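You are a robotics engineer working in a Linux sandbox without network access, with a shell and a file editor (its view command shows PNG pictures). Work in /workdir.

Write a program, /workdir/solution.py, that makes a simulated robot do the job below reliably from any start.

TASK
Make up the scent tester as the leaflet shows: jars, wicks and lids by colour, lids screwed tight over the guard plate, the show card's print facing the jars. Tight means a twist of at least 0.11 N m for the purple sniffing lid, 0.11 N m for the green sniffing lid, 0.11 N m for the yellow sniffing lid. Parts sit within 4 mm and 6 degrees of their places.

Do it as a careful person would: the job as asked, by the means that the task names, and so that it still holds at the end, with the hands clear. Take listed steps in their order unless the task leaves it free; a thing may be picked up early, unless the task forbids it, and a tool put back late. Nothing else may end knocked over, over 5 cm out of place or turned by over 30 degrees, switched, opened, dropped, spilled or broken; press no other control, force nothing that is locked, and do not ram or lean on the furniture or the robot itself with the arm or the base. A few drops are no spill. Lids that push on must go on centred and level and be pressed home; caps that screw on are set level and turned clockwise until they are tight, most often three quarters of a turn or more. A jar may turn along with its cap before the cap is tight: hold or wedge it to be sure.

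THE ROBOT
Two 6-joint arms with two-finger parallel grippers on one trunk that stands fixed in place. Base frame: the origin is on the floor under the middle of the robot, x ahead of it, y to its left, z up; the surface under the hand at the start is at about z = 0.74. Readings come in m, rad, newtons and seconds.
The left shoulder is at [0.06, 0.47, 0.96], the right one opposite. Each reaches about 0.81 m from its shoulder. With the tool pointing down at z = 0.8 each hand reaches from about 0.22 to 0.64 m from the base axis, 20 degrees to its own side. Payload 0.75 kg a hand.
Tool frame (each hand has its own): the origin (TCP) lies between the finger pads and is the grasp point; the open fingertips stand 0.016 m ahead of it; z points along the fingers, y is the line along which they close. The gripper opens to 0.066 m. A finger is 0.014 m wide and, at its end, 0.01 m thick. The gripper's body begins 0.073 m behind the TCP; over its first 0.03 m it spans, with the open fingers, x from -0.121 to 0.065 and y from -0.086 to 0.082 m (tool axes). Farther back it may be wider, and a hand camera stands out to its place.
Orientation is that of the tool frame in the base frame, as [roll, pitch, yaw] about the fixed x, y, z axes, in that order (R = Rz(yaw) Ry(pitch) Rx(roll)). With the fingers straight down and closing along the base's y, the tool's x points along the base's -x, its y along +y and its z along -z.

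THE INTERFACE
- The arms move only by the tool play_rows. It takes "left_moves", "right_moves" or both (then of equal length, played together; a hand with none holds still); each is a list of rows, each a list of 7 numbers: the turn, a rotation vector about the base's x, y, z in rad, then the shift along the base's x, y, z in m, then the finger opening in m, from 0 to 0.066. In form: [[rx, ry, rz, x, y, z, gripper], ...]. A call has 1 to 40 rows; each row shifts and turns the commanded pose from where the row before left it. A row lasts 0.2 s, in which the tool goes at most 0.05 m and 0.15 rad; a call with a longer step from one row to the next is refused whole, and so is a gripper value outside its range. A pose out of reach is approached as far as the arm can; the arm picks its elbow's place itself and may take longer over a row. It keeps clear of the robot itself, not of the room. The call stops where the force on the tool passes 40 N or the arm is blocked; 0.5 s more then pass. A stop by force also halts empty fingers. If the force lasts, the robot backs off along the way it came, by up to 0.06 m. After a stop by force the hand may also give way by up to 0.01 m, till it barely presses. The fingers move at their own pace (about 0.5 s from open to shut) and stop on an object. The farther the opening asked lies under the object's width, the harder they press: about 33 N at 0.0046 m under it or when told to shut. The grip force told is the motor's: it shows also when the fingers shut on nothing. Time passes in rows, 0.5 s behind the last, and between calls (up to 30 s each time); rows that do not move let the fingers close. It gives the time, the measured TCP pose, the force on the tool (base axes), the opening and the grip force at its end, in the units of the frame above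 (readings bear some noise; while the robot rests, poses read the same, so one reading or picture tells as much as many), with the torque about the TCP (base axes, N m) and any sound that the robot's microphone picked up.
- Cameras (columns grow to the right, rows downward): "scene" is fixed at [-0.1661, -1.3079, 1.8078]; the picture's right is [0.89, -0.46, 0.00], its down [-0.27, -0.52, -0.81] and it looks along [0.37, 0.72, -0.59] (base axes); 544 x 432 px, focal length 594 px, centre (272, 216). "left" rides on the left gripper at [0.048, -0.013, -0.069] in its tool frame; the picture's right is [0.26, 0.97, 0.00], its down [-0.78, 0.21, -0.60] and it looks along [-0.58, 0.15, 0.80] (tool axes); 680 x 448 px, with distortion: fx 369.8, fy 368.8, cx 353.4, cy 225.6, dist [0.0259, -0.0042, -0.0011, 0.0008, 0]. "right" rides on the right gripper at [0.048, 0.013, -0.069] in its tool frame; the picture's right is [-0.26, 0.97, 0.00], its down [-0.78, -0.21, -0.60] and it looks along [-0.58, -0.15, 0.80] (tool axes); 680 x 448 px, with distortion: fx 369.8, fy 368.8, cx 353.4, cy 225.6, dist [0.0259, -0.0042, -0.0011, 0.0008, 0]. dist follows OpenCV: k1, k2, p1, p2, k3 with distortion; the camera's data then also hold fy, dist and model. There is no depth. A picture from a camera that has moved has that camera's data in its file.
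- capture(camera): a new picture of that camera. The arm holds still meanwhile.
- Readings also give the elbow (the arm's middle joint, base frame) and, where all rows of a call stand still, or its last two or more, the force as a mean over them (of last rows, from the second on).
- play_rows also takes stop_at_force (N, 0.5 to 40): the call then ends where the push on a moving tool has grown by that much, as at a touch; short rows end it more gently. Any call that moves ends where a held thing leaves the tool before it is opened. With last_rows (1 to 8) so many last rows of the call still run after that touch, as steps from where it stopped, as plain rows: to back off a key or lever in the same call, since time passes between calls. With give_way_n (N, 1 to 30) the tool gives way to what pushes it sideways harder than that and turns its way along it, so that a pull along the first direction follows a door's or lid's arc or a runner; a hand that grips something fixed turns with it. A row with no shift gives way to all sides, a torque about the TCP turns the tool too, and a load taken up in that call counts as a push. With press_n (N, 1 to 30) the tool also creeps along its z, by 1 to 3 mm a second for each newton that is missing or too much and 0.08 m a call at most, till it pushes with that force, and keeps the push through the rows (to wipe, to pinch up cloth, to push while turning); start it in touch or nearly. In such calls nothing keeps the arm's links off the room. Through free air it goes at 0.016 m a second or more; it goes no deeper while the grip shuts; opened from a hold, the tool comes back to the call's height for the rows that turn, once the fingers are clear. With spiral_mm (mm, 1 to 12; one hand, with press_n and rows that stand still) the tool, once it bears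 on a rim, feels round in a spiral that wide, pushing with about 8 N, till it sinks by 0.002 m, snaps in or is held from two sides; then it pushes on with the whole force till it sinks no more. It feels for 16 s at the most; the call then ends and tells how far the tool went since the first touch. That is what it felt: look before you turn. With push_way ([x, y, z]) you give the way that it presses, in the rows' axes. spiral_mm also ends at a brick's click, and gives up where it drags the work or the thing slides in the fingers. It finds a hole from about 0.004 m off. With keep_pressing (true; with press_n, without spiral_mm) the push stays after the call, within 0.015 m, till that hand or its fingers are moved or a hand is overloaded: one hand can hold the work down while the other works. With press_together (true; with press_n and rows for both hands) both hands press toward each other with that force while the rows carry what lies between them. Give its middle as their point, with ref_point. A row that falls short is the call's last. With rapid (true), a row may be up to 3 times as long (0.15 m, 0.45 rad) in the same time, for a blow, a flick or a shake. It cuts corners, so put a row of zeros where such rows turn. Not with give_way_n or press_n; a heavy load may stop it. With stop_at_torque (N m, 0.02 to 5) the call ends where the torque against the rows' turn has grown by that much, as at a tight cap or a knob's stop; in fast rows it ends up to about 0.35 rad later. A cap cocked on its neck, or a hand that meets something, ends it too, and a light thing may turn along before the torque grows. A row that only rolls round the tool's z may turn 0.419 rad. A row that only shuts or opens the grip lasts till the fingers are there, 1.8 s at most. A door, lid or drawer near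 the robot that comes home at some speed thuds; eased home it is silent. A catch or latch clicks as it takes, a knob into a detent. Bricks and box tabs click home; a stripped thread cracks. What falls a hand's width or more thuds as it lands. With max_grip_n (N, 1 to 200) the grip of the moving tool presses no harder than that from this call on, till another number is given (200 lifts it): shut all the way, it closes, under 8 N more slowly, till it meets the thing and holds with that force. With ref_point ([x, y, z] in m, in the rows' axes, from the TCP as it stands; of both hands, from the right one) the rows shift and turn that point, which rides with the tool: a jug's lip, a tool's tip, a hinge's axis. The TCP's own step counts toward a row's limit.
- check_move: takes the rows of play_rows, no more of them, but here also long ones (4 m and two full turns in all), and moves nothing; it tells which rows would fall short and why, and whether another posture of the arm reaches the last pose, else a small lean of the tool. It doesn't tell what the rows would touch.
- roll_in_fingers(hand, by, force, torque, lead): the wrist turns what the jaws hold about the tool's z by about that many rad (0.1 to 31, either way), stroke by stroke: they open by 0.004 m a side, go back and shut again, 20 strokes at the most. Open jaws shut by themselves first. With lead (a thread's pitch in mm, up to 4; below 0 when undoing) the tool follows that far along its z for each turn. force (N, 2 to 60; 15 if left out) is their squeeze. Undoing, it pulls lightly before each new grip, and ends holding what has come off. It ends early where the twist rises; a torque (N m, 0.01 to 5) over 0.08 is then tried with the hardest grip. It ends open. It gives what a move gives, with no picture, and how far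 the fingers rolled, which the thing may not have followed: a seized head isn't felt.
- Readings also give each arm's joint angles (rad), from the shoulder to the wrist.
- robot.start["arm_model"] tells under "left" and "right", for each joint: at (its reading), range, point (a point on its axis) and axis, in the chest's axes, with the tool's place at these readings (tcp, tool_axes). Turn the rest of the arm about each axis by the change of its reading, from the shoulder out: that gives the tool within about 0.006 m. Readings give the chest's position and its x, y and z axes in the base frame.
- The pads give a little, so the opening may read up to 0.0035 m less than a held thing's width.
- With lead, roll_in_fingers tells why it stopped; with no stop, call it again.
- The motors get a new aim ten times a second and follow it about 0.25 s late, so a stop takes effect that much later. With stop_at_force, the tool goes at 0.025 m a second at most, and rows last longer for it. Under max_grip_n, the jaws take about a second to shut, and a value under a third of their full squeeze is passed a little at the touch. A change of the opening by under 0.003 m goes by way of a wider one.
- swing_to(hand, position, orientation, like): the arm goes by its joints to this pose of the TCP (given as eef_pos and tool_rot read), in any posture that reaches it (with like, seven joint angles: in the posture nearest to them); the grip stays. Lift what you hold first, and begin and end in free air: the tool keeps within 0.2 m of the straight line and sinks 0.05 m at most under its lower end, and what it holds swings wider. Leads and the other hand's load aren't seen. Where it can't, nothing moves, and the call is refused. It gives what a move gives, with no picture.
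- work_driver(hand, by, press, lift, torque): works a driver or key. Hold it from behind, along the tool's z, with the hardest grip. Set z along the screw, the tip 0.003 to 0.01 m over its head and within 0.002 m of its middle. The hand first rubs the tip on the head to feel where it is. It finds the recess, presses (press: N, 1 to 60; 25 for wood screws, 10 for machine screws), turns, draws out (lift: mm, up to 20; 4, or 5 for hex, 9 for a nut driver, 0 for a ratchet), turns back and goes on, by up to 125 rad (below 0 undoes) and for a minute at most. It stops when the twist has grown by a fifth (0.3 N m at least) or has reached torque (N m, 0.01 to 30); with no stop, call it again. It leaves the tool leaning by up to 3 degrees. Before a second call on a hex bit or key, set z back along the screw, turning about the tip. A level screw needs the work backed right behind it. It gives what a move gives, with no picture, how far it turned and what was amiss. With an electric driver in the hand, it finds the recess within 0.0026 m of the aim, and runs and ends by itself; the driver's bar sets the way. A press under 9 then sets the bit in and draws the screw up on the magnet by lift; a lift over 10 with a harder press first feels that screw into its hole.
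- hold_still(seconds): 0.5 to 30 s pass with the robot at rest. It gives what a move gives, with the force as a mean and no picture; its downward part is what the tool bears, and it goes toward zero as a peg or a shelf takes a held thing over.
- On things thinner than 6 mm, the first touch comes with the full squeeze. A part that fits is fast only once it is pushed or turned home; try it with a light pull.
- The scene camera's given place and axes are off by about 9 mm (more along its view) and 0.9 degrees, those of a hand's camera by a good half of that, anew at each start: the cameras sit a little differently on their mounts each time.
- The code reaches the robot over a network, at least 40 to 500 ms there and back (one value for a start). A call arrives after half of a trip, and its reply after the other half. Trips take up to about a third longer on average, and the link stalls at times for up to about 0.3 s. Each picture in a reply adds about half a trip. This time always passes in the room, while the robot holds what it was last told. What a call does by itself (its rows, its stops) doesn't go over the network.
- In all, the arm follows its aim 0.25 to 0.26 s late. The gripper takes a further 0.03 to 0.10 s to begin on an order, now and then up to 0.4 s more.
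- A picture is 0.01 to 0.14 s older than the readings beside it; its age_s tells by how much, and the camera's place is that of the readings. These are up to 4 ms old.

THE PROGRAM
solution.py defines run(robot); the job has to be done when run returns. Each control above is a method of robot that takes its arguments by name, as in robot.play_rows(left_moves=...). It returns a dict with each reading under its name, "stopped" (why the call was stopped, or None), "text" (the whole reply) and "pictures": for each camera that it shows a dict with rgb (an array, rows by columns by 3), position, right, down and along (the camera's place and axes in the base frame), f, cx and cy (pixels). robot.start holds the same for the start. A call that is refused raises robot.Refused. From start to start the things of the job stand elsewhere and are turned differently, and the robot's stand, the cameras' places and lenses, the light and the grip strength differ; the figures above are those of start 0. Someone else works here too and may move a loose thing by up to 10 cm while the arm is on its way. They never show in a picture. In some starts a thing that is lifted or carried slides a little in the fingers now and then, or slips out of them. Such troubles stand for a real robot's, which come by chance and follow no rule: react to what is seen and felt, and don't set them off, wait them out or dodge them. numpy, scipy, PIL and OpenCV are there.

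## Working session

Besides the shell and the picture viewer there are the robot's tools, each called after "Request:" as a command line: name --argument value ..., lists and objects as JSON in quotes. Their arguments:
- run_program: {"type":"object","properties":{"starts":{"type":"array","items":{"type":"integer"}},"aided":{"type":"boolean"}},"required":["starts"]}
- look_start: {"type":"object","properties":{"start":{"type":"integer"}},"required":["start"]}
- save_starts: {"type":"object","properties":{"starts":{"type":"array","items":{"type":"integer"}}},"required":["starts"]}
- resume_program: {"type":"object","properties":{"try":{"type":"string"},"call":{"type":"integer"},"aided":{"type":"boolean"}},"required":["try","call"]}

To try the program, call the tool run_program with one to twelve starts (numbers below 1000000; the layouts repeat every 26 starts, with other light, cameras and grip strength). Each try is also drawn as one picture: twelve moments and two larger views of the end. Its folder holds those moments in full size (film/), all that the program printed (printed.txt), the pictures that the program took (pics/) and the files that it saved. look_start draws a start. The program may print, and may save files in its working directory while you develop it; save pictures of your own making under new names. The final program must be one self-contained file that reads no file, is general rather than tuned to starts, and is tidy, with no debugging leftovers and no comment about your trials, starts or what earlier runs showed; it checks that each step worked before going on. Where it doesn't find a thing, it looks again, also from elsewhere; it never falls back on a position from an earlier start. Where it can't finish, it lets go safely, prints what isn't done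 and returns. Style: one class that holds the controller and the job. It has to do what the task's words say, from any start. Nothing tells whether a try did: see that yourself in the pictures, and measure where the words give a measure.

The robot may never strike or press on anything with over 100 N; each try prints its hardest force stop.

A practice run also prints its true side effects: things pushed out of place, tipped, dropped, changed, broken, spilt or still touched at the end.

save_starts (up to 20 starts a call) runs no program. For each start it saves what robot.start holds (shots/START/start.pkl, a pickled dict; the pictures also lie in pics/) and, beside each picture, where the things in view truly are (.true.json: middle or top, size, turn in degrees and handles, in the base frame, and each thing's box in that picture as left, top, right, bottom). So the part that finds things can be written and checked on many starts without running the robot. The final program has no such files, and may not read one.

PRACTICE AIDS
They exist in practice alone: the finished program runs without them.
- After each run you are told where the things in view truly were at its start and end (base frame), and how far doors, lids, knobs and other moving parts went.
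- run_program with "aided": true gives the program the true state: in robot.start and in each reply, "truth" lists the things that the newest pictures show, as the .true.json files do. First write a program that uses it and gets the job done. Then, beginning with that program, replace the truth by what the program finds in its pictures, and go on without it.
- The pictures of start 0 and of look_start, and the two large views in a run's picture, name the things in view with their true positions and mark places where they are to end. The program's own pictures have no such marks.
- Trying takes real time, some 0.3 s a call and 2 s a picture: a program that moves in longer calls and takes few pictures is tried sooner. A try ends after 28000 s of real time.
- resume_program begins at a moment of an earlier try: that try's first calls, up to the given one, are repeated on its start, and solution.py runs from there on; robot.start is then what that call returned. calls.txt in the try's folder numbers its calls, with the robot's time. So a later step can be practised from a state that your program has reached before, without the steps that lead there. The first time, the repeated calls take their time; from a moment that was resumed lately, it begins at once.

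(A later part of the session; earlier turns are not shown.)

```bash
cd /workdir/dev; cat src/c_pictures.py src/d_arms.py
```

```text
# ---------------------------------------------------------------- pictures

# Hue range, saturation range and the width in pixels of print or glare that is closed over.
PALETTE = {"purple": (235, 300, 0.22, 1, 7), "green": (80, 145, 0.2, 1, 7), "yellow": (38, 65, 0.42, 1, 7),
           "teal": (148, 205, 0.14, 1, 13), "table": (15, 42, 0.17, 0.42, 1),
           "grey": (0, 360, 0, 0.15, 1), "pale": (0, 360, 0, 0.17, 7)}

# The weights of red, green and blue that tell a colour from grey, even under glare.
TINTS = {"purple": (0.3, -1, 0.7), "green": (-0.6, 1, -0.4), "yellow": (0.3, 0.7, -1), "teal": (-1, 0.5, 0.5)}

# How far a fit may turn and shift a thing, about and along its x, y and z.
UNCALIBRATED = np.array([0.06, 0.06, 0.1, 0.01, 0.01, 0.015])
ON_TABLE = np.array([0.002, 0.002, 0.3, 0.01, 0.01, 0.0003])
IN_HOLDER = np.array([0.03, 0.002, 0.1, 0.005, 0.005, 0.0005])
ANYHOW = np.array([0.3, 0.3, 0.3, 0.01, 0.01, 0.01])
NEAR = np.array([0.005, 0.005, 0.1, 0.004, 0.004, 0.001])
OTHER_EYE = np.array([0.01, 0.01, 0.02, 0.003, 0.003, 0.003])
SEATED = np.array([0.01, 0.01, 0.02, 0.001, 0.001, 0.001])
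RELEASED = np.array([0.08, 0.08, 0.08, 0.002, 0.002, 0.004])
ON_THREAD = np.array([0.03, 0.03, 0.01, 0.0005, 0.0005, 0.003])
IN_FINGERS = np.array([0.02, 0.1, 0.02, 0.003, 0.001, 0.003])
ACROSS_FINGERS = np.array([0.02, 0.001, 0.02, 0.0001, 0.001, 0.0001])


def project(view, points):
    """Pixels of points given in the camera's frame."""
    depth = np.maximum(points[..., 2], 0.005)
    u, v = np.clip(points[..., 0] / depth, -4, 4), np.clip(points[..., 1] / depth, -4, 4)
    k1, k2, p1, p2 = view.distortion[:4]
    r2 = np.minimum(u * u + v * v, 2.0)
    radial = 1 + k1 * r2 + k2 * r2 * r2
    return np.stack([u * radial + 2 * p1 * u * v + p2 * (r2 + 2 * u * u),
                     v * radial + p1 * (r2 + 2 * v * v) + 2 * p2 * u * v], -1) * view.focal + view.centre


def pixels_of(view, pose, points):
    return project(view, apply(inv(view.camera) @ pose, points))


def sample(image, pixels, order=cv2.INTER_LINEAR):
    """The image at pixels of any array shape, 0 outside it."""
    flat = pixels.reshape(-1, 2).astype(np.float32)
    padded = np.vstack([flat, np.zeros((-len(flat) % 512 + 512, 2), np.float32)]).reshape(-1, 512, 2)
    values = cv2.remap(image, padded, None, order)
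    return values.reshape(-1, *image.shape[2:])[:len(flat)].reshape(*pixels.shape[:-1], *image.shape[2:])


def silhouette(view, solids, margin=0):
    """Mask of convex solids, each given as a pose and its corners."""
    mask = np.zeros(view.rgb.shape[:2], np.uint8)
    for pose, corners in solids:
        points = apply(inv(view.camera) @ pose, corners)
        if points[:, 2].max() > 0.01:
            cv2.fillConvexPoly(mask, cv2.convexHull(project(view, points).round().astype(np.int32)), 1)
    return cv2.dilate(mask, np.ones((2 * margin + 1,) * 2)) > 0


def colour_maps(rgb):
    hue, saturation, value = cv2.split(cv2.cvtColor(cv2.GaussianBlur(rgb, (0, 0), 0.8), cv2.COLOR_RGB2HSV))
    maps = {}
    for name, (hue_low, hue_high, low, high, gap) in PALETTE.items():
        mask = (hue >= hue_low) & (hue <= hue_high) & (saturation >= low) & (saturation <= high)
        mask &= value > {"pale": 75, "grey": 45}.get(name, 12)
        mask = cv2.morphologyEx(mask.astype(np.uint8), cv2.MORPH_OPEN, np.ones((3, 3)))
        maps[name] = cv2.morphologyEx(mask * np.uint8(255), cv2.MORPH_CLOSE, np.ones((gap, gap)))
    return maps


def best_of(fits):
    return max(fits, key=lambda fit: fit.met * fit.share, default=None)


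def trace_edges(view, points, tangents, inwards, colours, reach):
    """Looks across each predicted edge sample (camera frame) for the edge itself.

    Gives the found pixel, the inward normal in the picture and whether an edge was found."""
    pixels = project(view, points)
    along = project(view, points + 1e-4 * tangents) - pixels
    along /= norm(along, axis=1, keepdims=True) + 1e-12
    normals = along[:, ::-1] * (1, -1)
    normals *= np.sign(((project(view, points + 1e-4 * inwards) - pixels) * normals).sum(1, keepdims=True))
    steps = np.arange(-reach - 3, reach + 3.1, 0.5)
    line = pixels[:, None] + steps[:, None] * normals[:, None]
    profile = sum(sample(view.rgb, line + k * along[:, None], cv2.INTER_CUBIC) for k in (-1.2, 0, 1.2)) / 3
    slope = 2 * gaussian_filter1d(profile, 1.6, axis=1, order=1)
    strength = norm(slope, axis=2)
    fitting = np.where((colours == "bright")[:, None], slope.sum(2) > 0, 1.0)
    for colour in set(colours) & set(view.maps):
        rows = colours == colour
        shown = sample(view.maps[colour], line[rows]) / 255
        fitting[rows] = np.roll(shown, -5, 1) - np.roll(shown, 5, 1)
        if colour in TINTS and reach <= 4:
            tint = profile[rows] @ TINTS[colour] / (profile[rows].mean(2) + 10)
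            fitting[rows] += np.roll(tint, -4, 1) - np.roll(tint, 4, 1) > 0.06
    peaks = (strength >= np.roll(strength, 1, 1)) & (strength > np.roll(strength, -1, 1)) & (strength > 2.5)
    merit = peaks * (abs(steps) <= reach) * (fitting > 0.4) * np.sqrt(strength) * np.exp(-(steps / reach) ** 2)
    best, rows = merit.argmax(1).clip(1, len(steps) - 2), np.arange(len(points))
    before, top, after = (strength[rows, best + k] for k in (-1, 0, 1))
    offset = steps[best] + 0.25 * (before - after) / np.minimum(before - 2 * top + after, -1e-6)
    found = pixels + offset[:, None] * normals
    return found, normals, (merit[rows, best] > 0) & (sample(view.open, found) > 0.9)


class ScentTester:
    """The controller of the two arms and the job that they do. A hitch in any step raises RuntimeError."""

    def __init__(self, robot):
        self.robot = robot
        self.reply = robot.start
        self.things = make_things()
        self.parts = [thing for thing in self.things.values() if thing.grasps]
        self.base = self.things["base"]
        self.calibrated, self.unsurveyed, self.shaken, self.attempts = False, True, False, 0
        self.table_top = np.empty((0, 2))
        self.arms = {}
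        for hand in HANDS:
            tool = read_tool(robot.start, hand)
            joints = inverse(hand, inv(shoulder(hand)) @ tool)
            mount = inv(tool) @ read_camera(robot.start["pictures"][hand])
            self.arms[hand] = Record(joints=joints, aim=joints, bias=np.zeros(6), width=OPEN, opening=OPEN,
                                     given_mount=mount, mount=mount, root=shoulder(hand), offsets=np.zeros(6),
                                     white=np.full(3, 170.0), held=None, grip=None, gripped=0.0)

    # ------------------------------------------------------------ moving

    def anchor(self, hand):
        """Commands an arm to stay where it is, so that its aim is known from then on; tells whether the robot took that."""
        joints = self.arms[hand].joints
        aim = joints - lags(joints)[0]
        pose = shoulder(hand) @ forward(hand, aim)
        try:
            self.note(self.robot.swing_to(hand=hand, position=pose[:3, 3].tolist(), like=list(self.reply[hand + "_joint angles"]),
                                          orientation=Rotation.from_matrix(pose[:3, :3]).as_euler("xyz").tolist()))
        except self.robot.Refused:
            return False
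        self.arms[hand].aim, self.arms[hand].bias = aim, np.zeros(6)
        return True

    def tool(self, hand, joints=None):
        """Where the tool truly is at these joint readings."""
        arm = self.arms[hand]
        return arm.root @ forward(hand, (arm.joints if joints is None else joints) + arm.offsets)

    def joints_for(self, hand, pose):
        arm = self.arms[hand]
        return inverse(hand, inv(arm.root) @ pose) - arm.offsets

    def note(self, reply):
        self.reply = reply
        for hand, arm in self.arms.items():
            arm.joints = inverse(hand, inv(shoulder(hand)) @ read_tool(reply, hand))
            arm.opening = reply[hand + "_opening"]
            if arm.held:
                arm.held.pose = self.tool(hand) @ arm.grip

    def play(self, hand, aims, rest=2, **options):
        """Commands a row of joint aims."""
        arm = self.arms[hand]
        poses = forward(hand, np.array([arm.aim, *aims]))
        rows = []
        for step in difference(poses[1:], poses[:-1]) if len(aims) else []:
            count = int(max(norm(step[:3]) / 0.145, norm(step[3:]) / 0.048)) + 1
            rows += [[*(step / count).tolist(), arm.width]] * count
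        rows += [[0.0] * 6 + [arm.width]] * rest
        for first in range(0, len(rows), 40):
            self.note(self.robot.play_rows(**{hand + "_moves": rows[first:first + 40]}, **options))
            if self.reply["stopped"]:
                reason, arm.aim = self.reply["stopped"], arm.joints - lags(arm.joints)[0]
                self.anchor(hand)
                raise RuntimeError(f"the {hand} arm was stopped: {reason}")
        if len(aims):
            arm.aim = aims[-1]
        if self.has_lost_hold(hand):
            raise RuntimeError(f"the {arm.held.name} has slipped from the fingers")

    def has_lost_hold(self, hand):
        arm = self.arms[hand]
        return arm.held is not None and arm.opening < arm.gripped - min(0.008, arm.gripped / 2)

    def follow(self, hand, waypoints, pace=0.04, free=True):
        """Moves through joint waypoints, aiming past each by the joints' friction.

        In free air, a share of the error that is left is taken as a bias of the commanded pose."""
        arm = self.arms[hand]
        aims, last = [], arm.joints
        sag, play = lags(last)
        lead = np.clip((arm.aim + sag - last) / play, -1, 1) * (0.5, 0.7, 0.5, 0.5, 0.5, 0.5)
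        for joints in np.clip(waypoints, JOINT_LOW - 0.06, JOINT_HIGH + 0.06):
            change = joints - last
            lead = np.where(abs(change) > 1e-4, np.tanh(change / JOINT_EASE), lead)
            step = difference(*forward(hand, np.array([joints, last])))
            count = int(max(norm(step[3:]), 0.3 * norm(step[:3]), 0.2 * abs(change).max()) / pace) + 1
            for target in np.linspace(last, joints, count + 1)[1:]:
                sag, play = lags(target)
                aims.append(target + lead * play - sag)
            last = joints
        self.play(hand, aims)
        error = difference(*forward(hand, np.array([arm.joints, last])))
        if norm(error[3:]) > 0.03:
            if not self.anchor(hand):
                self.relax(hand)
            raise RuntimeError(f"the {hand} arm doesn't follow its way")
        if free:
            bias = np.clip(arm.bias + 0.3 * error, -BIAS_LIMIT, BIAS_LIMIT)
            arm.aim, arm.bias = inverse(hand, stepped(forward(hand, arm.aim), bias - arm.bias)), bias

    def slopes(self, hand, joints, point):
        """How a point of the tool turns and shifts, in base axes, with each joint."""
        poses = self.tool(hand, joints + np.vstack([np.zeros(6), 1e-5 * np.eye(6)])) @ shift(*point)
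        return difference(poses[1:], poses[0]).T / 1e-5

    def correction(self, hand, goal, point):
        """Joints that bring a point of the tool to its place at goal, sparing joints that need hardly move."""
        joints = self.arms[hand].joints
        scale = JOINT_STRIDE * max(1.0, abs(self.joints_for(hand, goal) - joints).max() / 0.01)
        free, change = np.ones(6, bool), np.zeros(6)
        for sweep in range(5):
            error = difference(goal @ shift(*point), self.tool(hand, joints + change) @ shift(*point)) / LEEWAY
            slope = self.slopes(hand, joints + change, point) / LEEWAY[:, None] * free
            change = change + np.linalg.solve(slope.T @ slope + np.diag(scale ** -2.0), slope.T @ error - change / scale ** 2)
            if sweep in (2, 3):
                free &= abs(change) > JOINT_STILL
                change = change * free
        return joints + change

    def error(self, hand, goal, point=(0, 0, 0)):
        return difference(goal @ shift(*point), self.tool(hand) @ shift(*point))

    def settle(self, hand, goal, point, tolerance, height=2.5 * MM, tries=4):
        """Brings a point of the tool to its place at goal, by as many corrections as it takes."""
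        for attempt in range(tries + 2):
            error = self.error(hand, goal, point)
            placed = norm(error[3:5]) < tolerance and abs(error[5]) < height
            aligned = norm(error[:2]) < 25 * tolerance and abs(error[2]) < 10 * tolerance
            if placed and aligned or attempt >= tries and norm(error[3:]) < 4 * MM or norm(error[3:]) > 0.05:
                break
            self.follow(hand, [self.correction(hand, goal, point)], pace=0.015)
        if norm(self.error(hand, goal, point)[3:]) > 0.008:
            raise RuntimeError(f"the {hand} hand doesn't get to where it should")

    def slide(self, hand, goal, pace=0.012, free=True):
        """Moves the tool to goal on a straight line."""
        start = self.tool(hand)
        count = int(norm(goal[:3, 3] - start[:3, 3]) / 0.015) + 1
        steps = difference(goal, start) * np.linspace(0, 1, count + 1)[1:, None]
        self.follow(hand, self.joints_for(hand, stepped(start, steps)), pace, free)

    def relax(self, hand):
        """Takes back whatever push the arm's aim puts on the things that it touches."""
        arm = self.arms[hand]
        self.play(hand, [arm.joints - lags(arm.joints)[0]], rest=1)

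    def fingers(self, hand, width, force=FULL_GRIP):
        self.arms[hand].width = width
        self.play(hand, [], rest=2 if force == FULL_GRIP else 5, max_grip_n=force)

    def travel(self, hand, goal):
        """Moves through free air to a tool pose, over whatever is in the way."""
        arm = self.arms[hand]
        end = np.clip(self.joints_for(hand, goal), JOINT_LOW - 0.01, JOINT_HIGH + 0.01)
        ends, points, ways = self.tool(hand, np.array([arm.joints, end])), self.moving_points(hand), []
        for height in (0, 0.85, 0.88, 0.92, 0.96, 1.0, 1.05)[3 * self.unsurveyed:]:
            rise = height - ends[:, 2, 3]
            raised = np.clip(self.joints_for(hand, shift(z=rise) @ ends), JOINT_LOW + 0.05, JOINT_HIGH - 0.05)[rise > 0.005]
            way = np.array([arm.joints, *raised, end])
            samples = np.vstack([np.linspace(a, b, int(abs(b - a).max() / 0.05) + 2) for a, b in zip(way, way[1:])])
            gaps = self.gaps(self.tool(hand, samples), points, arm.held, self.hand_cloud(OTHER[hand]))
            shortfall = (np.minimum(gaps[[0, -1]].min(0) - MM, 0.025) - gaps.min(0)).max()
            ways.append((shortfall, way))
            if shortfall <= 0:
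                break
        way = min(ways, key=lambda entry: entry[0])[1]
        self.follow(hand, np.repeat(way[1:], 2, 0), pace=0.03 if arm.held else 0.04)

    def park(self, hand):
        if norm(self.error(hand, parking(hand))[3:]) > 0.05:
            self.travel(hand, parking(hand))

    def is_parked(self, hand):
        return not self.arms[hand].held and norm(self.error(hand, parking(hand))[3:]) < 0.05
```

```bash
cd /workdir/dev; cat src/e_seeing.py src/f_calib.py
```

```text
    # ------------------------------------------------------------ seeing

    def look(self, hand):
        """A picture by a hand's camera, with its colours sorted and the robot masked out."""
        picture = self.robot.capture(camera=hand)["pictures"][hand]
        view = Record(hand=hand, raw=picture["rgb"], joints=self.arms[hand].joints, distortion=picture["dist"],
                      focal=np.array([picture["f"], picture["fy"]]), centre=np.array([picture["cx"], picture["cy"]]) - 0.5)
        self.develop(view)
        return view

    def develop(self, view):
        arm = self.arms[view.hand]
        tool = self.tool(view.hand, view.joints)
        view.camera = tool @ arm.mount
        view.rgb = view.raw * (170 / arm.white).astype(np.float32)
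        view.maps = colour_maps(view.rgb)
        solids = [(tool, corners) for corners in finger_corners(arm.opening)]
        other = OTHER[view.hand]
        solids += [(self.tool(other), corners) for corners in finger_corners(self.arms[other].opening) + body_corners()]
        hidden = silhouette(view, solids, 6)
        if not self.calibrated:
            dark = cv2.morphologyEx((view.raw.max(2) < 42).astype(np.uint8), cv2.MORPH_OPEN, np.ones((9, 9)))
            hidden |= cv2.dilate(dark, np.ones((11, 11))) > 0
        view.open = np.pad(~hidden[4:-4, 4:-4], 4).astype(np.float32)

    def others(self, ignored):
        return [thing for thing in self.things.values() if thing.pose is not None and thing is not ignored]

    def bystanders(self, thing):
        return [other for other in self.others(thing) if other.kind != "neighbour"]

    def holder_of(self, thing):
        return next((hand for hand, arm in self.arms.items() if arm.held is thing), None)

    def loose_parts(self):
        return [part for part in self.parts if part.pose is not None and part.seat is None and not self.holder_of(part)]

    def visible_edges(self, thing, pose, view):
        """Indices of the edge samples that the view should show, and which of them lie before their own colour."""
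        edges = thing.shape.edges
        eye = (inv(pose) @ view.camera)[:3, 3]
        sight = eye - edges.point
        index = np.flatnonzero(((sight * edges.front).sum(1) > 0) & ((sight * edges.back).sum(1) < 0))
        index = index[sample(view.open, pixels_of(view, pose, edges.point[index])) > 0.9]
        sight = sight[index] / norm(sight[index], axis=1, keepdims=True)
        across = np.cross(sight, edges.tangent[index])
        across *= np.sign((across * edges.inward[index]).sum(1, keepdims=True)) / (norm(across, axis=1, keepdims=True) + 1e-9)
        beside = edges.point[index] - 1.5 * MM * across
        hidden, faint = np.zeros((2, len(index)), bool)
        for other in [thing] + self.bystanders(thing):
            local = np.eye(4) if other is thing else inv(other.pose) @ pose
            start, points = apply(local, [eye])[0], apply(local, beside)
            alike, solid = np.isin(edges.colour[index], (other.colour, "blank")), np.ones(len(index), bool)
            margin = 2.5 * MM if thing is self.base and other.kind in ("plate", "card") else -0.3 * MM
            if other.kind == "jar" and thing.kind == "wick":
                inner = apply(local, edges.point[index])
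                mouth = inner + (start - inner) * (JAR_TOP * MM - inner[:, 2:]) / (start[2] - inner[:, 2:])
                solid = norm(mouth[:, :2], axis=1) > (JAR_BORE - 0.5) * MM
            for number, piece in enumerate(other.shape.pieces):
                middle = piece.corners.mean(0) - start
                near = norm(np.cross(sight @ local[:3, :3].T, middle), axis=1) < norm(piece.half) + 0.004
                near &= (edges.piece[index] != number) if other is thing else True
                for flags, rows, limit in ((hidden, near & solid, 1 - 2.5 * MM / norm(eye)),
                                           (hidden if other is thing else faint, near & alike, 9.0)):
                    if rows.any():
                        flags[rows] |= pierces(start, points[rows], piece, limit, margin)
        return index[~hidden], faint[~hidden]

    def fit(self, thing, views, start, spread, pivot=None, reaches=(14, 8, 4, 2.5, 2)):
        """Lays a thing's edges on those in the views. spread: how far it may turn and shift about pivot.

        Gives the pose, the number of edge samples that were met and expected, and the share of the two."""
        pivot = footing(start) if pivot is None else pivot
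        edges, inner, step = thing.shape.edges, inv(pivot) @ start, np.zeros(6)
        for reach in reaches:
            pose, traces, expected = pivot @ motion(step) @ inner, [], 0
            for view in views:
                index, faint = self.visible_edges(thing, pose, view)
                if reach > 4 and (~faint).sum() >= 12:
                    index, faint = index[~faint], faint[~faint]
                expected += len(index) - 0.4 * faint.sum()
                if len(index):
                    local = inv(view.camera) @ pose
                    found, normals, good = trace_edges(
                        view, apply(local, edges.point[index]), edges.tangent[index] @ local[:3, :3].T,
                        edges.inward[index] @ local[:3, :3].T, np.where(faint, "plain", edges.colour[index]), reach)
                    traces.append((view, apply(inner, edges.point[index[good]]), found[good], normals[good], index[good]))
            if not traces:
                return Record(pose=start, share=0.0, met=0, expected=0)
            for scale in (reach / 2, reach / 4, reach / 6, reach / 6):
                misses, slopes = [], []
                for view, points, found, normals, _ in traces:
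                    local, moved = inv(view.camera) @ pivot, apply(motion(step), points)
                    seen = apply(local, moved)
                    misses.append(((found - project(view, seen)) * normals).sum(1))
                    pull = normals * view.focal / seen[:, 2:]
                    pull = np.c_[pull, -(pull * seen[:, :2]).sum(1) / seen[:, 2]] @ local[:3, :3]
                    slopes.append(np.c_[np.cross(moved - step[3:], pull), pull])
                miss, slope = np.concatenate(misses), np.vstack(slopes)
                weighted = slope.T / (1 + (miss / scale) ** 2) / max(1.0, scale) ** 2
                information = weighted @ slope + np.diag(spread ** -2.0)
                step = step + np.linalg.solve(information, weighted @ miss - step / spread ** 2)
        met = int((abs(miss) < 1.0).sum())
        return Record(pose=pivot @ motion(step) @ inner, share=met / max(expected, met), met=met, expected=expected,
                      doubt=np.sqrt(np.diag(inv(information))), miss=miss, traces=traces)

    def evidence(self, thing, view, colour):
        """+1 where the view shows the colour, -1 where it doesn't, 0 where other things or the robot explain it."""
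        shown = view.maps[colour] > 0
        unknown = np.zeros_like(shown)
        for other in self.bystanders(thing):
            covered = silhouette(view, [(other.pose, piece.corners) for piece in other.shape.pieces], 2)
            alike = other.colour == colour or {other.colour, colour} == {"pale", "grey"} or other.kind == "leaflet"
            unknown |= covered if alike else covered & ~shown
            if other.kind == "base" and colour in COLOURS:
                unknown |= silhouette(view, [(other.pose, ring(28, 10, BASE_TOP, middle=(POCKET_X[colour], -53)))], 2)
        return cv2.blur(np.where(unknown, 0, np.where(shown, 1, -1)).astype(np.float32) * view.open, (3, 3))

    def candidates(self, thing, views, rest, low, high, count=3):
        """Likely poses of a thing that stands as rest says, with x, y and yaw between low and high."""
        form = thing.shape
        maps = [{colour: self.evidence(thing, view, colour) for colour, _, _ in form.fill} for view in views]

        def score(places, fill):
            poses, total = shift(places[:, 0], places[:, 1], TABLE) @ turn("z", places[:, 2]) @ rest, 0.0
            for view, shown in zip(views, maps):
                merit = sum(weight * sample(shown[colour], pixels_of(view, poses, points)).mean(1) for colour, weight, points in fill)
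                if form.face is not None:
                    merit *= ((view.camera[:3, 3] - poses[:, :3, 3]) * (poses[:, :3, :3] @ form.face)).sum(1) > 0
                total += merit
            return total
        span = high[2] - low[2]
        yaws = low[2] + np.linspace(0, span, int(span * max(norm(piece.half) for piece in form.pieces) / 0.014) + 1, endpoint=False)
        x, y = grid(np.arange(low[0], high[0], form.cell), np.arange(low[1], high[1], form.cell))
        colour, _, points = form.fill[0]
        heart = apply(rest, points).mean(0) * (0, 0, 1) + np.stack(grid((-0.6, 0.6), (-0.6, 0.6), [0]), -1) * (
            0.04 if thing.kind == "plate" else form.cell)
        glimpsed = sum(sample(shown[colour], pixels_of(view, shift(x, y, TABLE), heart)).max(1) > 0.5
                       for view, shown in zip(views, maps)) > 0
        if not np.any(glimpsed):
            return []
        places = np.array([np.c_[x[glimpsed], y[glimpsed], np.full(glimpsed.sum(), yaw)] for yaw in yaws])
        sparse = [(colour, weight, points[::1 + len(points) // 9]) for colour, weight, points in form.fill]
        scores = np.concatenate([score(row, sparse) for row in places])
        places, results = places.reshape(-1, 3), []
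        for _ in range(count + 2):
            place = places[scores.argmax()]
            turned = abs((places[:, 2] - place[2] + span / 2) % span - span / 2)
            scores[(norm(places[:, :2] - place[:2], axis=1) < 0.02) & (turned < 0.5)] = -np.inf
            for size in (0.6, 0.5, 0.3, 0.15):
                trials = place + np.stack(grid(*[(0, -size, size)] * 3), -1) * (form.cell, form.cell, span / len(yaws))
                merits = score(trials, form.fill)
                place = trials[merits.argmax()]
            if all(norm((place - other) * (1, 1, 0.05)) > 0.005 for _, other in results):
                results.append((merits.max(), place))
        return [shift(*place[:2], TABLE) @ turn("z", place[2]) @ rest
                for merit, place in sorted(results, key=lambda result: -result[0])[:count] if merit > 0.2]

    def put(self, thing, pose):
        """Notes where a thing is, and with it, whatever goes along."""
        thing.pose, hand = pose, self.holder_of(thing)
        if hand:
            self.arms[hand].grip = inv(self.tool(hand)) @ pose
        elif thing is self.base:
            for part in self.parts:
                if part.seat is not None:
                    part.pose = None if pose is None else pose @ part.seat
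        elif thing.seat is not None:
            thing.seat = None if pose is None else inv(self.base.pose) @ pose
        elif thing.kind == "card" and pose is not None:
            self.things["holder"].pose = footing(pose, TABLE)

    def locate(self, thing, views, low=(0.27, -0.55), high=(0.8, 0.45)):
        """Seeks a thing on the table in these views; gives the share of its edges that was met."""
        fits, holder, best = [], self.things["holder"].pose, None
        spread = IN_HOLDER if thing.kind == "card" else ON_TABLE
        for number, rest in enumerate(thing.rests):
            yaws = (0, 2 * np.pi / (1 if number else thing.shape.symmetry))
            for pose in self.candidates(thing, views, rest, (*low, yaws[0]), (*high, yaws[1])):
                self.put(thing, pose)
                fits.append(self.fit(thing, views, pose, spread))
            if fits and best_of(fits).share < 0.7:
                fits.append(self.fit(thing, views, best_of(fits).pose, spread, reaches=(28, 20, 14, 8, 4, 2.5, 2)))
            best = best_of(fits)
            if best and best.share > 0.7 and best.met > 20:
                break
        found = best is not None and best.share > (0.35 if len(views) > 1 else 0.7) and best.met > 20
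        self.things["holder"].pose = holder
        self.put(thing, best.pose if found else None)
        self.unsurveyed |= not found
        return best.share if found else 0.0

    def locate_fallen(self, part, views, least):
        """Seeks a part that has gone missing at any height and slant: it may have come down on the base or on other parts."""
        home = self.goal(part) if part.kind == "lid" else self.base.pose @ part.home
        fits, middle = [self.fit(part, views, home, RELEASED)], self.base.pose[:2, 3]
        for height, (number, rest) in product((0.005, 0.025, 0.05, 0.07), enumerate(part.rests)):
            yaw = 2 * np.pi / (1 if number else part.shape.symmetry)
            reach = 0.35 if height < 0.01 else 0.14
            for pose in self.candidates(part, views, shift(z=height) @ rest, (*middle - reach, 0), (*middle + reach, yaw), 2):
                fits.append(self.fit(part, views, pose, ANYHOW))
        best = self.fit(part, views, best_of(fits).pose, ANYHOW)
        if best.share > max(least, 0.55) and best.met > 40:
            part.pose, part.seat = best.pose, inv(self.base.pose) @ best.pose

    def locate_leaflet(self, views):
        """Finds the line of the leaflet's foot at the back of the table, and then its place along that line."""
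        leaflet = self.things["leaflet"]
        poses = self.candidates(leaflet, views, np.eye(4), (0.6, -0.3, -1.8), (0.9, 0.2, -1.35), 5)
        best = line = best_of([self.fit(leaflet, views, pose, ON_TABLE) for pose in poses])
        for along in sorted(np.arange(-0.27, 0.28, 0.015), key=abs) if line else ():
            if best.share < 0.85:
                best = best_of([best, self.fit(leaflet, views, line.pose @ shift(along), ON_TABLE, reaches=(14, 6, 2.5))])
        leaflet.pose = best.pose if best and best.share > 0.35 else None

    def survey_poses(self, hand, attempt):
        side, mount = SIDE[hand], self.arms[hand].mount
        aside = about((0.45, 0, 0), turn("z", (0, 0.35, -0.35)[attempt]))
        for (x, y), azimuth, tilt in (((0.44, 0.06), -0.6, 0.1), ((0.43, 0.27), -0.1, -0.1), ((0.6, 0.1), -0.8, 0.15),
                                      ((0.6, 0.26), 0.5, 0.15)):
            yield aside @ aimed(mount, pointing_down(azimuth * side, tilt), (x, y * side - 0.04, TABLE), 0.38)

    def survey(self):
        """Looks over the table, from one place after another, till everything that stands on it is found."""
        leaflet = self.things["leaflet"]
        sought = [self.base] + [part for kind in ("card", "jar", "lid", "wick", "plate") for part in self.parts if part.kind == kind]
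        sought = [thing for thing in sought if thing.seat is None and not self.holder_of(thing)]
        for attempt in range(3):
            views = []
            for hand in HANDS:
                if not self.arms[hand].held:
                    self.park(OTHER[hand])
                    for pose in self.survey_poses(hand, attempt):
                        self.travel(hand, pose)
                        views.append(self.look(hand))
            for thing in sought:
                if thing.pose is not None and thing.seat is None:
                    fit = self.fit(thing, views, thing.pose, IN_HOLDER if thing.kind == "card" else ON_TABLE)
                    self.put(thing, fit.pose if fit.share > 0.35 or fit.expected < 20 else None)
            for thing in sought:
                share = self.locate(thing, views) if thing.pose is None else 1.0
                if share < 0.7 and thing.missed_at is not None and thing.grasps and self.base.pose is not None:
                    self.locate_fallen(thing, views, share)
                if leaflet.pose is None and thing.kind == "card":
                    self.locate_leaflet(views)
            if all(thing.pose is not None for thing in sought + [leaflet]):
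                break
        self.unsurveyed = False
        for hand in HANDS:
            side, zone = SIDE[hand], self.things[hand + " neighbour"]
            reaches = [(apply(part.pose, part.shape.corners)[:, 1] * side).max() + 0.05 for part in self.loose_parts()]
            reach = max(reaches + [0.3 if zone.pose is None else zone.pose[1, 3] * side])
            zone.pose = shift(0.55, reach * side, TABLE) @ np.diag([1, side, 1, 1])
        self.map_table(views)

    def map_table(self, views):
        """Notes points of this work place that lie well inside the table's edges."""
        right, left = (self.things[hand + " neighbour"].pose[1, 3] for hand in HANDS[::-1])
        cells = np.stack(np.broadcast_arrays(np.arange(0.2, 0.8, 0.005)[:, None], np.arange(right, left, 0.005), TABLE), -1)
        bare = sum(sample(view.open * (view.maps["table"] > 0), pixels_of(view, np.eye(4), cells)) for view in views) > 0.9
        inner = cv2.erode(bare.astype(np.uint8), np.ones((9, 9)), borderValue=0) > 0
        self.table_top = np.vstack([self.table_top, cells[inner, :2]])

    def watch(self, view):
        """Makes sure that the loose parts close to the camera are still at their places."""
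        for part in self.loose_parts():
            colour, _, points = part.shape.fill[0]
            pixels = pixels_of(view, part.pose, points)
            bare = sample(view.open * (view.maps[colour] == 0), pixels).mean()
            if part.kind != "card" and bare > 0.7 and norm(part.pose[:3, 3] - view.camera[:3, 3]) < 0.3:
                if sample(self.evidence(part, view, colour), pixels).mean() < -0.7:
                    middle = part.pose[:2, 3]
                    self.locate(part, [view], middle - 0.13, middle + 0.13)
                    raise RuntimeError(f"the {part.name} isn't where it was")

    def sight(self, thing, view, spread=NEAR):
        """Measures a thing anew from close by, where it should be.

        A view that makes it out badly is passed over if it was missed and then found at this very place before."""
        is_base = thing is self.base
        if thing.shape.symmetry == ROUND and thing.pose[2, 2] > 0.9:
            spread = spread * (1, 1, 0.01, 1, 1, 1)
        fit = self.fit(thing, [view], footing(thing.pose, TABLE) if is_base else thing.pose, spread)
        if fit.share > (0.6 if is_base else 0.5) and fit.expected >= 8:
            self.put(thing, fit.pose)
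            return
        confirmed = thing.missed_at is not None and norm(thing.missed_at - thing.pose[:2, 3]) < 6 * MM
        if fit.expected < (60 if is_base else 8) or confirmed and fit.share > 0.2:
            return
        if not self.holder_of(thing):
            thing.missed_at, thing.seat = thing.pose[:2, 3], None
            self.locate(thing, [] if thing.kind == "card" else [view], thing.missed_at - 0.13, thing.missed_at + 0.13)
        raise RuntimeError(f"the {thing.name} isn't where it was")

    def second_view(self, hand):
        """A picture by a hand that looks on, placed by the base that it shows."""
        view = self.look(hand)
        fit = self.fit(self.base, [view], self.base.pose, OTHER_EYE)
        if fit.share > 0.5:
            view.camera = self.base.pose @ inv(fit.pose) @ view.camera
        return view

    def measure_held(self, hand, views):
        """Finds how the held thing lies in the fingers. The first view is the hand's own, which tells best across them."""
        thing, pivot, fits = self.arms[hand].held, self.tool(hand) @ shift(z=PINCH), []
        for swing, x, z in [(0, 0, 0)] + list(product((0, -0.15, 0.15, -0.3, 0.3), (0, -0.005, 0.005), (0.002, 0.008))):
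            start = pivot @ shift(x, 0, z) @ turn("y", swing) @ inv(pivot) @ thing.pose
            fits.append(self.fit(thing, views, start, IN_FINGERS, pivot))
            if fits[-1].share > 0.8 - 0.005 * len(fits):
                break
        best = best_of(fits)
        if best.share < 0.45:
            raise RuntimeError(f"the {thing.name} can't be made out in the fingers")
        if len(views) > 1:
            best = self.fit(thing, views[:1], best.pose, ACROSS_FINGERS, pivot)
        self.put(thing, best.pose)

    # ------------------------------------------------------------ calibrating

    def solve_calibration(self, sightings):
        """Fits each arm's camera mount, joint offsets and shoulder to what it saw of the base.

        Gives how far each sighting is from the fit, in units of its noise."""
        base = self.base
        spread = np.r_[CALIBRATION_SPREAD, CALIBRATION_SPREAD, 0.05, 0.05, 0.3]
        first, values = footing(base.pose, TABLE), np.zeros(len(spread))

        def unpack(values, hand):
            own = values[..., 18 * HANDS.index(hand):][..., :18]
            return (self.arms[hand].given_mount @ motion(own[..., :6]), own[..., 6:12], shoulder(hand) @ motion(own[..., 12:]),
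                    first @ shift(values[..., 36], values[..., 37]) @ turn("z", values[..., 38]))
        for sweep in range(12):
            trials, misses = values + np.vstack([0 * spread, 1e-6 * np.eye(len(spread))]), []
            for hand, joints, seen in sightings:
                mount, offsets, root, place = unpack(trials, hand)
                misses.append(as_step(inv(place) @ root @ forward(hand, joints + offsets) @ mount @ seen) / SIGHTING_NOISE)
            misses = np.stack(misses, 1)
            sizes = norm(misses[0], axis=1)
            misses = (misses / np.hypot(1, sizes / 4 * (sweep > 3))[:, None]).reshape(len(trials), -1)
            slope = (misses[1:] - misses[0]) / 1e-6
            values -= np.linalg.solve(slope @ slope.T + np.diag(spread ** -2.0), slope @ misses[0] + values / spread ** 2)
        for hand, arm in self.arms.items():
            arm.mount, arm.offsets, arm.root, base.pose = unpack(values, hand)
        return sizes

    def see_base(self, hand, whites):
        """Measures the base in a new picture, however badly the arm is calibrated. Gives a sighting, or None."""
        arm, base = self.arms[hand], self.base
        view = self.look(hand)
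        if not whites:
            brightness = view.raw.min(2)
            arm.white = np.median(view.raw[brightness >= np.percentile(brightness, 97)], 0)
            self.develop(view)

        def refine(pose):
            for reaches in ((20, 14, 10, 6), (10, 6, 4, 2.5, 2)):
                fit = self.fit(base, [view], pose, UNCALIBRATED, reaches=reaches)
                pose = fit.pose
            return fit
        fits = [refine(base.pose)] if whites else []
        if not fits or fits[0].share < 0.8:
            fits += map(refine, self.candidates(base, [view], np.eye(4), (0.3, -0.35, 0), (0.68, 0.3, 2 * np.pi)))
        best = best_of(fits)
        if best is None or best.share < 0.68 or best.met < 200:
            return None
        pixels = pixels_of(view, best.pose, probes("pale", 1, range(-80, 81, 20), (22, 32, 42), [BASE_TOP])[2])
        whites += list(sample(view.raw, pixels)[sample(view.open, pixels) > 0.9])
        arm.white = np.median(whites, 0) if whites else arm.white
        if base.pose is None:
            base.pose = best.pose
        return hand, view.joints, inv(view.camera) @ best.pose

    def viewpoints(self, hand, target, distances):
        """Tool poses, well within an arm's reach, from which its camera looks at a target."""
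        azimuth, tilt, roll, distance = grid(np.linspace(-1.3, 1.3, 9), np.linspace(-0.5, 0.5, 6), np.linspace(-0.4, 0.4, 5), distances)
        orientations = turn("z", azimuth_from(hand, target) + azimuth) @ turn("x", roll) @ pointing_down(0, tilt)
        tools = aimed(self.arms[hand].mount, orientations, target, distance)
        joints = self.joints_for(hand, tools)
        return tools[(joint_margin(joints) > 0.08) & (abs(joints[:, 3]) < 1.1)]

    def calibrate_arm(self, hand, attempt, sightings):
        """Adds an arm's sightings of the base, from well above everything; tells whether they all agree."""
        arm, overviews = self.arms[hand], list(self.survey_poses(hand, attempt))
        whites, visited, count, sizes = [], [arm.joints], 0, np.zeros(1)
        while count < 8 and len(visited) < 16 and sizes.max() < 25:
            if self.base.pose is not None:
                tools = self.viewpoints(hand, self.base.pose[:3, 3] + 0.02 * UP, (0.2, 0.25, 0.3))
                tools = tools[(tools[:, 2, 3] > 0.895) & (tools[:, 0, 3] < 0.5)]
                novelty = norm((self.joints_for(hand, tools)[:, None] - visited) * (2, 1.5, 1, 1, 1, 0.7), axis=2).min(1)
                self.travel(hand, tools[novelty.argmax() if count else novelty.argsort()[len(tools) // 4]])
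            elif overviews:
                self.travel(hand, overviews.pop(0))
            else:
                break
            visited.append(arm.joints)
            sighting = self.see_base(hand, whites)
            if sighting:
                sightings.append(sighting)
                sizes, count = self.solve_calibration(sightings), count + 1
        return count >= 6 and (sizes > 8).sum() <= 2 and sizes.max() < 25

    def calibrate(self):
        """Finds out where the tools and cameras of both arms truly are; each attempt looks from other places."""
        attempt, sightings, self.base.pose = self.attempts % 3, [], None
        self.attempts += 1
        for hand in HANDS:
            self.anchor(hand)
        for hand in HANDS[::-1 if attempt == 1 else 1]:
            self.park(OTHER[hand])
            if not self.calibrate_arm(hand, attempt, sightings):
                raise RuntimeError(f"the {hand} arm's sightings of the base don't agree")
        self.calibrated = True
```

```bash
cd /workdir/dev; cat t_plan.py t_pl2.py t_top.py sumry.sh lg.sh ed.py; cat drop.py
```

```text
import build,time,sys,pickle
from lay import layout
exec(build.source())
np.set_printoptions(linewidth=200,formatter={'float':lambda v:'%6.2f'%v})
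TN={'base':'tester base','card':'teal show card','plate':'guard plate',**{c+' jar':c+' scent jar' for c in COLOURS},**{c+' wick':c+' scent wick' for c in COLOURS},**{c+' lid':c+' sniffing lid' for c in COLOURS}}
def tpose(t): return shift(*t['centre'][:2],TABLE+(.006 if 'card' in t['name'] else 0))@turn('z',t['yaw']*DEG)
def scene(s):
    j=ScentTester(Record(start=pickle.load(open('/workdir/shots/0/start.pkl','rb')))); T=layout(s)
    for n,t in TN.items(): j.things[n].pose=tpose(T[t])
    j.things['holder'].pose=j.things['card'].pose@shift(z=-.006)
    P=np.vstack([apply(t.pose,t.shape.corners) for t in j.others(None)]); pl=apply(j.things['plate'].pose,j.things['plate'].shape.corners); B=j.things['base'].pose
    mid=P[abs(P[:,1]-(B[1,3]-.06))<.21]
    j.things['leaflet'].pose=shift(max(.68,mid[:,0].max()+.015),B[1,3]-.06,TABLE)@turn('z',-np.pi/2)
    j.things['left neighbour'].pose=shift(.55,P[:,1].max()+.05,TABLE); j.things['right neighbour'].pose=shift(.55,P[:,1].min()-.05,TABLE)@np.diag([1,-1,1,1.])
    for h in HANDS: j.arms[h].joints=j.joints_for(h,shift(0.25, 0.42 * SIDE[h], 1.02) @ pointing_down(0, 0))
    x0={5:.42,8:.37}.get(s,.32); j.table_top=np.stack(grid((x0,.75),(P[:,1].min()-.03,P[:,1].max()+.03)),-1); j.unsurveyed=False
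    return j
def tilt(T): return round(np.arcsin(-T[2,0])/DEG)
if __name__=='__main__':
  for s in (range(26) if len(sys.argv)<2 else map(int,sys.argv[1:])):
    j=scene(s); out=[]; t0=time.time()
    for th in j.parts:
        n=th.name; txt=n[0]+n.split()[-1][0]+':'
        for k in range(3):
            p=j.plan(th)
            if np.isinf(p.cost): txt+='FAIL'; break
            txt+='%s%d%s%s'%(p.hand[0].upper(),tilt(th.grasps.held[p.grasp]),'n' if th.grasps.width[p.grasp]<.035 and th.kind!='wick' and th.kind!='card' else '','' if th.grasps.square[p.grasp] else 's')
            if p.taker is not None: txt+='~%d(%.0f)'%(tilt(th.grasps.held[p.taker]),p.cost); break
            if p.stop is None: txt+='(%.0f)'%p.cost; break
            txt+='>'; th.pose=p.stop
        th.pose=j.base.pose@th.home
        if th.kind=='lid':
            try: h,S=j.plan_stroke(th); txt+='@%s%d/%d'%(h[0].upper(),tilt(S[0]),len(S))
            except RuntimeError: txt+='@FAIL'
        out.append(txt)
    print(s,' '.join(out[:7] if 0 else out),'%.0fs'%(time.time()-t0),flush=True)
from t_plan import *
for s in (range(26) if len(sys.argv)<2 else map(int,sys.argv[1:])):
    j=scene(s)
    for th in j.parts[:6]: th.pose=j.base.pose@th.home
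    th=j.things['plate']; txt=''
    for k in range(3):
        try: p=j.plan(th)
        except RuntimeError: txt+='FAIL'; break
        G=th.grasps; sk=as_step(G.pick[p.grasp]@inv(G.held[p.grasp]))[0]/DEG; c=(G.held[p.grasp]@shift(z=PINCH))[:3,3]/MM
        txt+='%s t%d x%d y%d skew*side %d (%.1f)'%(p.hand[0].upper(),tilt(G.held[p.grasp]),c[0],c[1],sk*np.sign(c[1]),p.cost)
        if p.stop is None: break
        txt+=' > '; th.pose=p.stop
    print(s,txt,flush=True)
from t_plan import *
name=sys.argv[1]; rng=np.random.default_rng(int(sys.argv[2])); N=int(sys.argv[3]); ok=0
for k in range(N):
    s=int(rng.integers(26)); j=scene(s); th=j.things[name]
    for t in j.parts[:j.parts.index(th)]: t.pose=j.base.pose@t.home
    while True:
        u=rng.random()**2; xy=th.pose[:2,3]*u+(j.base.pose@th.home)[:2,3]*(1-u)+rng.normal(0,.06,2)
        P=shift(*xy,TABLE)@turn('z',rng.random()*6.28)@th.rests[1]
        pts=apply(P,th.shape.edges.point)
        if min(clearance(pts,o.pose,o.shape.pieces).min() for o in j.others(th))>0 and xy[0]>.33: break
    th.pose=P; txt=''; t0=time.time()
    for n in range(4):
        p=j.plan(th)
        if np.isinf(p.cost): txt+='FAIL'; break
        txt+='%s sk%d t%d/%d w%d (%.1f)'%(p.hand[0].upper(),np.arcsin(abs((th.pose@th.grasps.pick[p.grasp])[2,1]))/DEG,tilt(th.pose@th.grasps.pick[p.grasp]),np.arccos(-th.grasps.held[p.grasp][2,2])/DEG,th.grasps.width[p.grasp]/MM,p.cost)
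        if p.stop is None: ok+=1; break
        txt+=' >%s '%('' if p.stop[2,2]>.9 else 'lying'); th.pose=p.stop
    print(s,xy.round(2),'%4d'%(np.arctan2(P[1,2],P[0,2])/DEG),'room %.0f'%(min(clearance(pts,o.pose,o.shape.pieces).min() for o in j.others(th))/MM),txt,'%.0fs'%(time.time()-t0),flush=True)
print(ok,N)
#!/bin/bash
# usage: sumry.sh RUNNO [max lines]
for d in /workdir/runs/$1_start*; do echo "== $(basename $d) $(tail -1 $d/calls.txt | cut -d' ' -f1-3)"; grep -E '^!!|STOP|SOUND|Error|sink.*(False|n=[1-9])' $d/log.txt | sed -E 's/ +/ /g; s/ p[0-9]+ [0-9.]+ sink//' | cut -c1-150 | head -${2:-14}; done
#!/bin/bash
# usage: lg.sh RUN FROM TO [exclude-regex]
sed -E 's/ +/ /g; s/^ //; s/\[ /[/g; s/-0\.0\b/0/g; s/ 0\.0\b/ 0/g; s/\[0\.0\b/[0/g' /workdir/runs/$1/log.txt | awk -v a=$2 -v b=$3 '($1+0>=a && $1+0<=b)||(($1=="!!"||$1=="STOP"||$1=="SOUND") && $2>=a && $2<=b)' | grep -vE "${4:-XXXX}" | cut -d' ' -f1,2,4- | cut -c1-150
def sub(f, old, new, n=1):
    f=f if '/' in f else '/workdir/dev/src/'+f
    s=open(f).read(); assert s.count(old)>=1, (f, old); open(f,'w').write(s.replace(old,new,n))
def between(f, a, b, new):
    f=f if '/' in f else '/workdir/dev/src/'+f
    s=open(f).read(); i=s.index(a); j=s.index(b,i) if b else len(s); open(f,'w').write(s[:i]+new+s[j:])
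DROPPED = {}
_play1 = ScentTester.play
def make_drop(names, seed, stop_after):
    def travel(s, hand, goal):
        a = s.arms[hand]
        s.dropping = bool(a.held and DROPPED.get(a.held.name, 0) < names.get(a.held.name, 0) and norm(goal[:2, 3] - s.tool(hand)[:2, 3]) > 0.05)
        _travel1(s, hand, goal)
    def play(s, hand, aims, rest=2, **options):
        a = s.arms[hand]
        if getattr(s, 'dropping', 0) and len(aims) > 3:
            s.dropping = False; DROPPED[a.held.name] = DROPPED.get(a.held.name, 0) + 1
            rng = np.random.default_rng(int(1e6 * abs(aims[0][0])) + seed); P = forward(hand, np.array(aims))[:, :3, 3]
            way = np.r_[0, np.cumsum(norm(np.diff(P[:, :2], axis=0), axis=1))]; k = int(np.searchsorted(way, rng.uniform(.1, 1) * way[-1]))
            real = s.robot.play_rows; w = min(a.opening + 0.006, OPEN); log('DROP', a.held.name, k, len(aims), (s.tool(hand, aims[min(k, len(aims) - 1)]) @ a.grip)[:3, 3] / MM)
            def rows(**kw):
                R = kw[hand + '_moves'] = [list(r) for r in kw[hand + '_moves']] + [[0.] * 7] * 4; R[:] = [list(r) for r in R][:40]
                for r in R[k:k + 3]: r[6] = w
                del s.robot.play_rows; return real(**kw)
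            s.robot.play_rows = rows
        _play1(s, hand, aims, rest=rest, **options)
    _travel1 = ScentTester.travel; ScentTester.travel, ScentTester.play = travel, play
def run(robot):
    robot = Counting(robot); s = ScentTester(robot)
    make_drop({'purple jar': 1, 'green jar': 1, 'yellow jar': 1, 'purple wick': 1, 'yellow wick': 1, 'plate': 1}, 0, None)
    s.parts_all = s.parts
    def go():
        ready = s.persist(s.calibrate, lambda: s.calibrated, 3)
        for part in s.parts[:7]:
            ready = s.persist(partial(s.advance, part), partial(s.is_done, part), 6); print(part.name, ready)
            if not ready: break
    guarded(robot, go)
```

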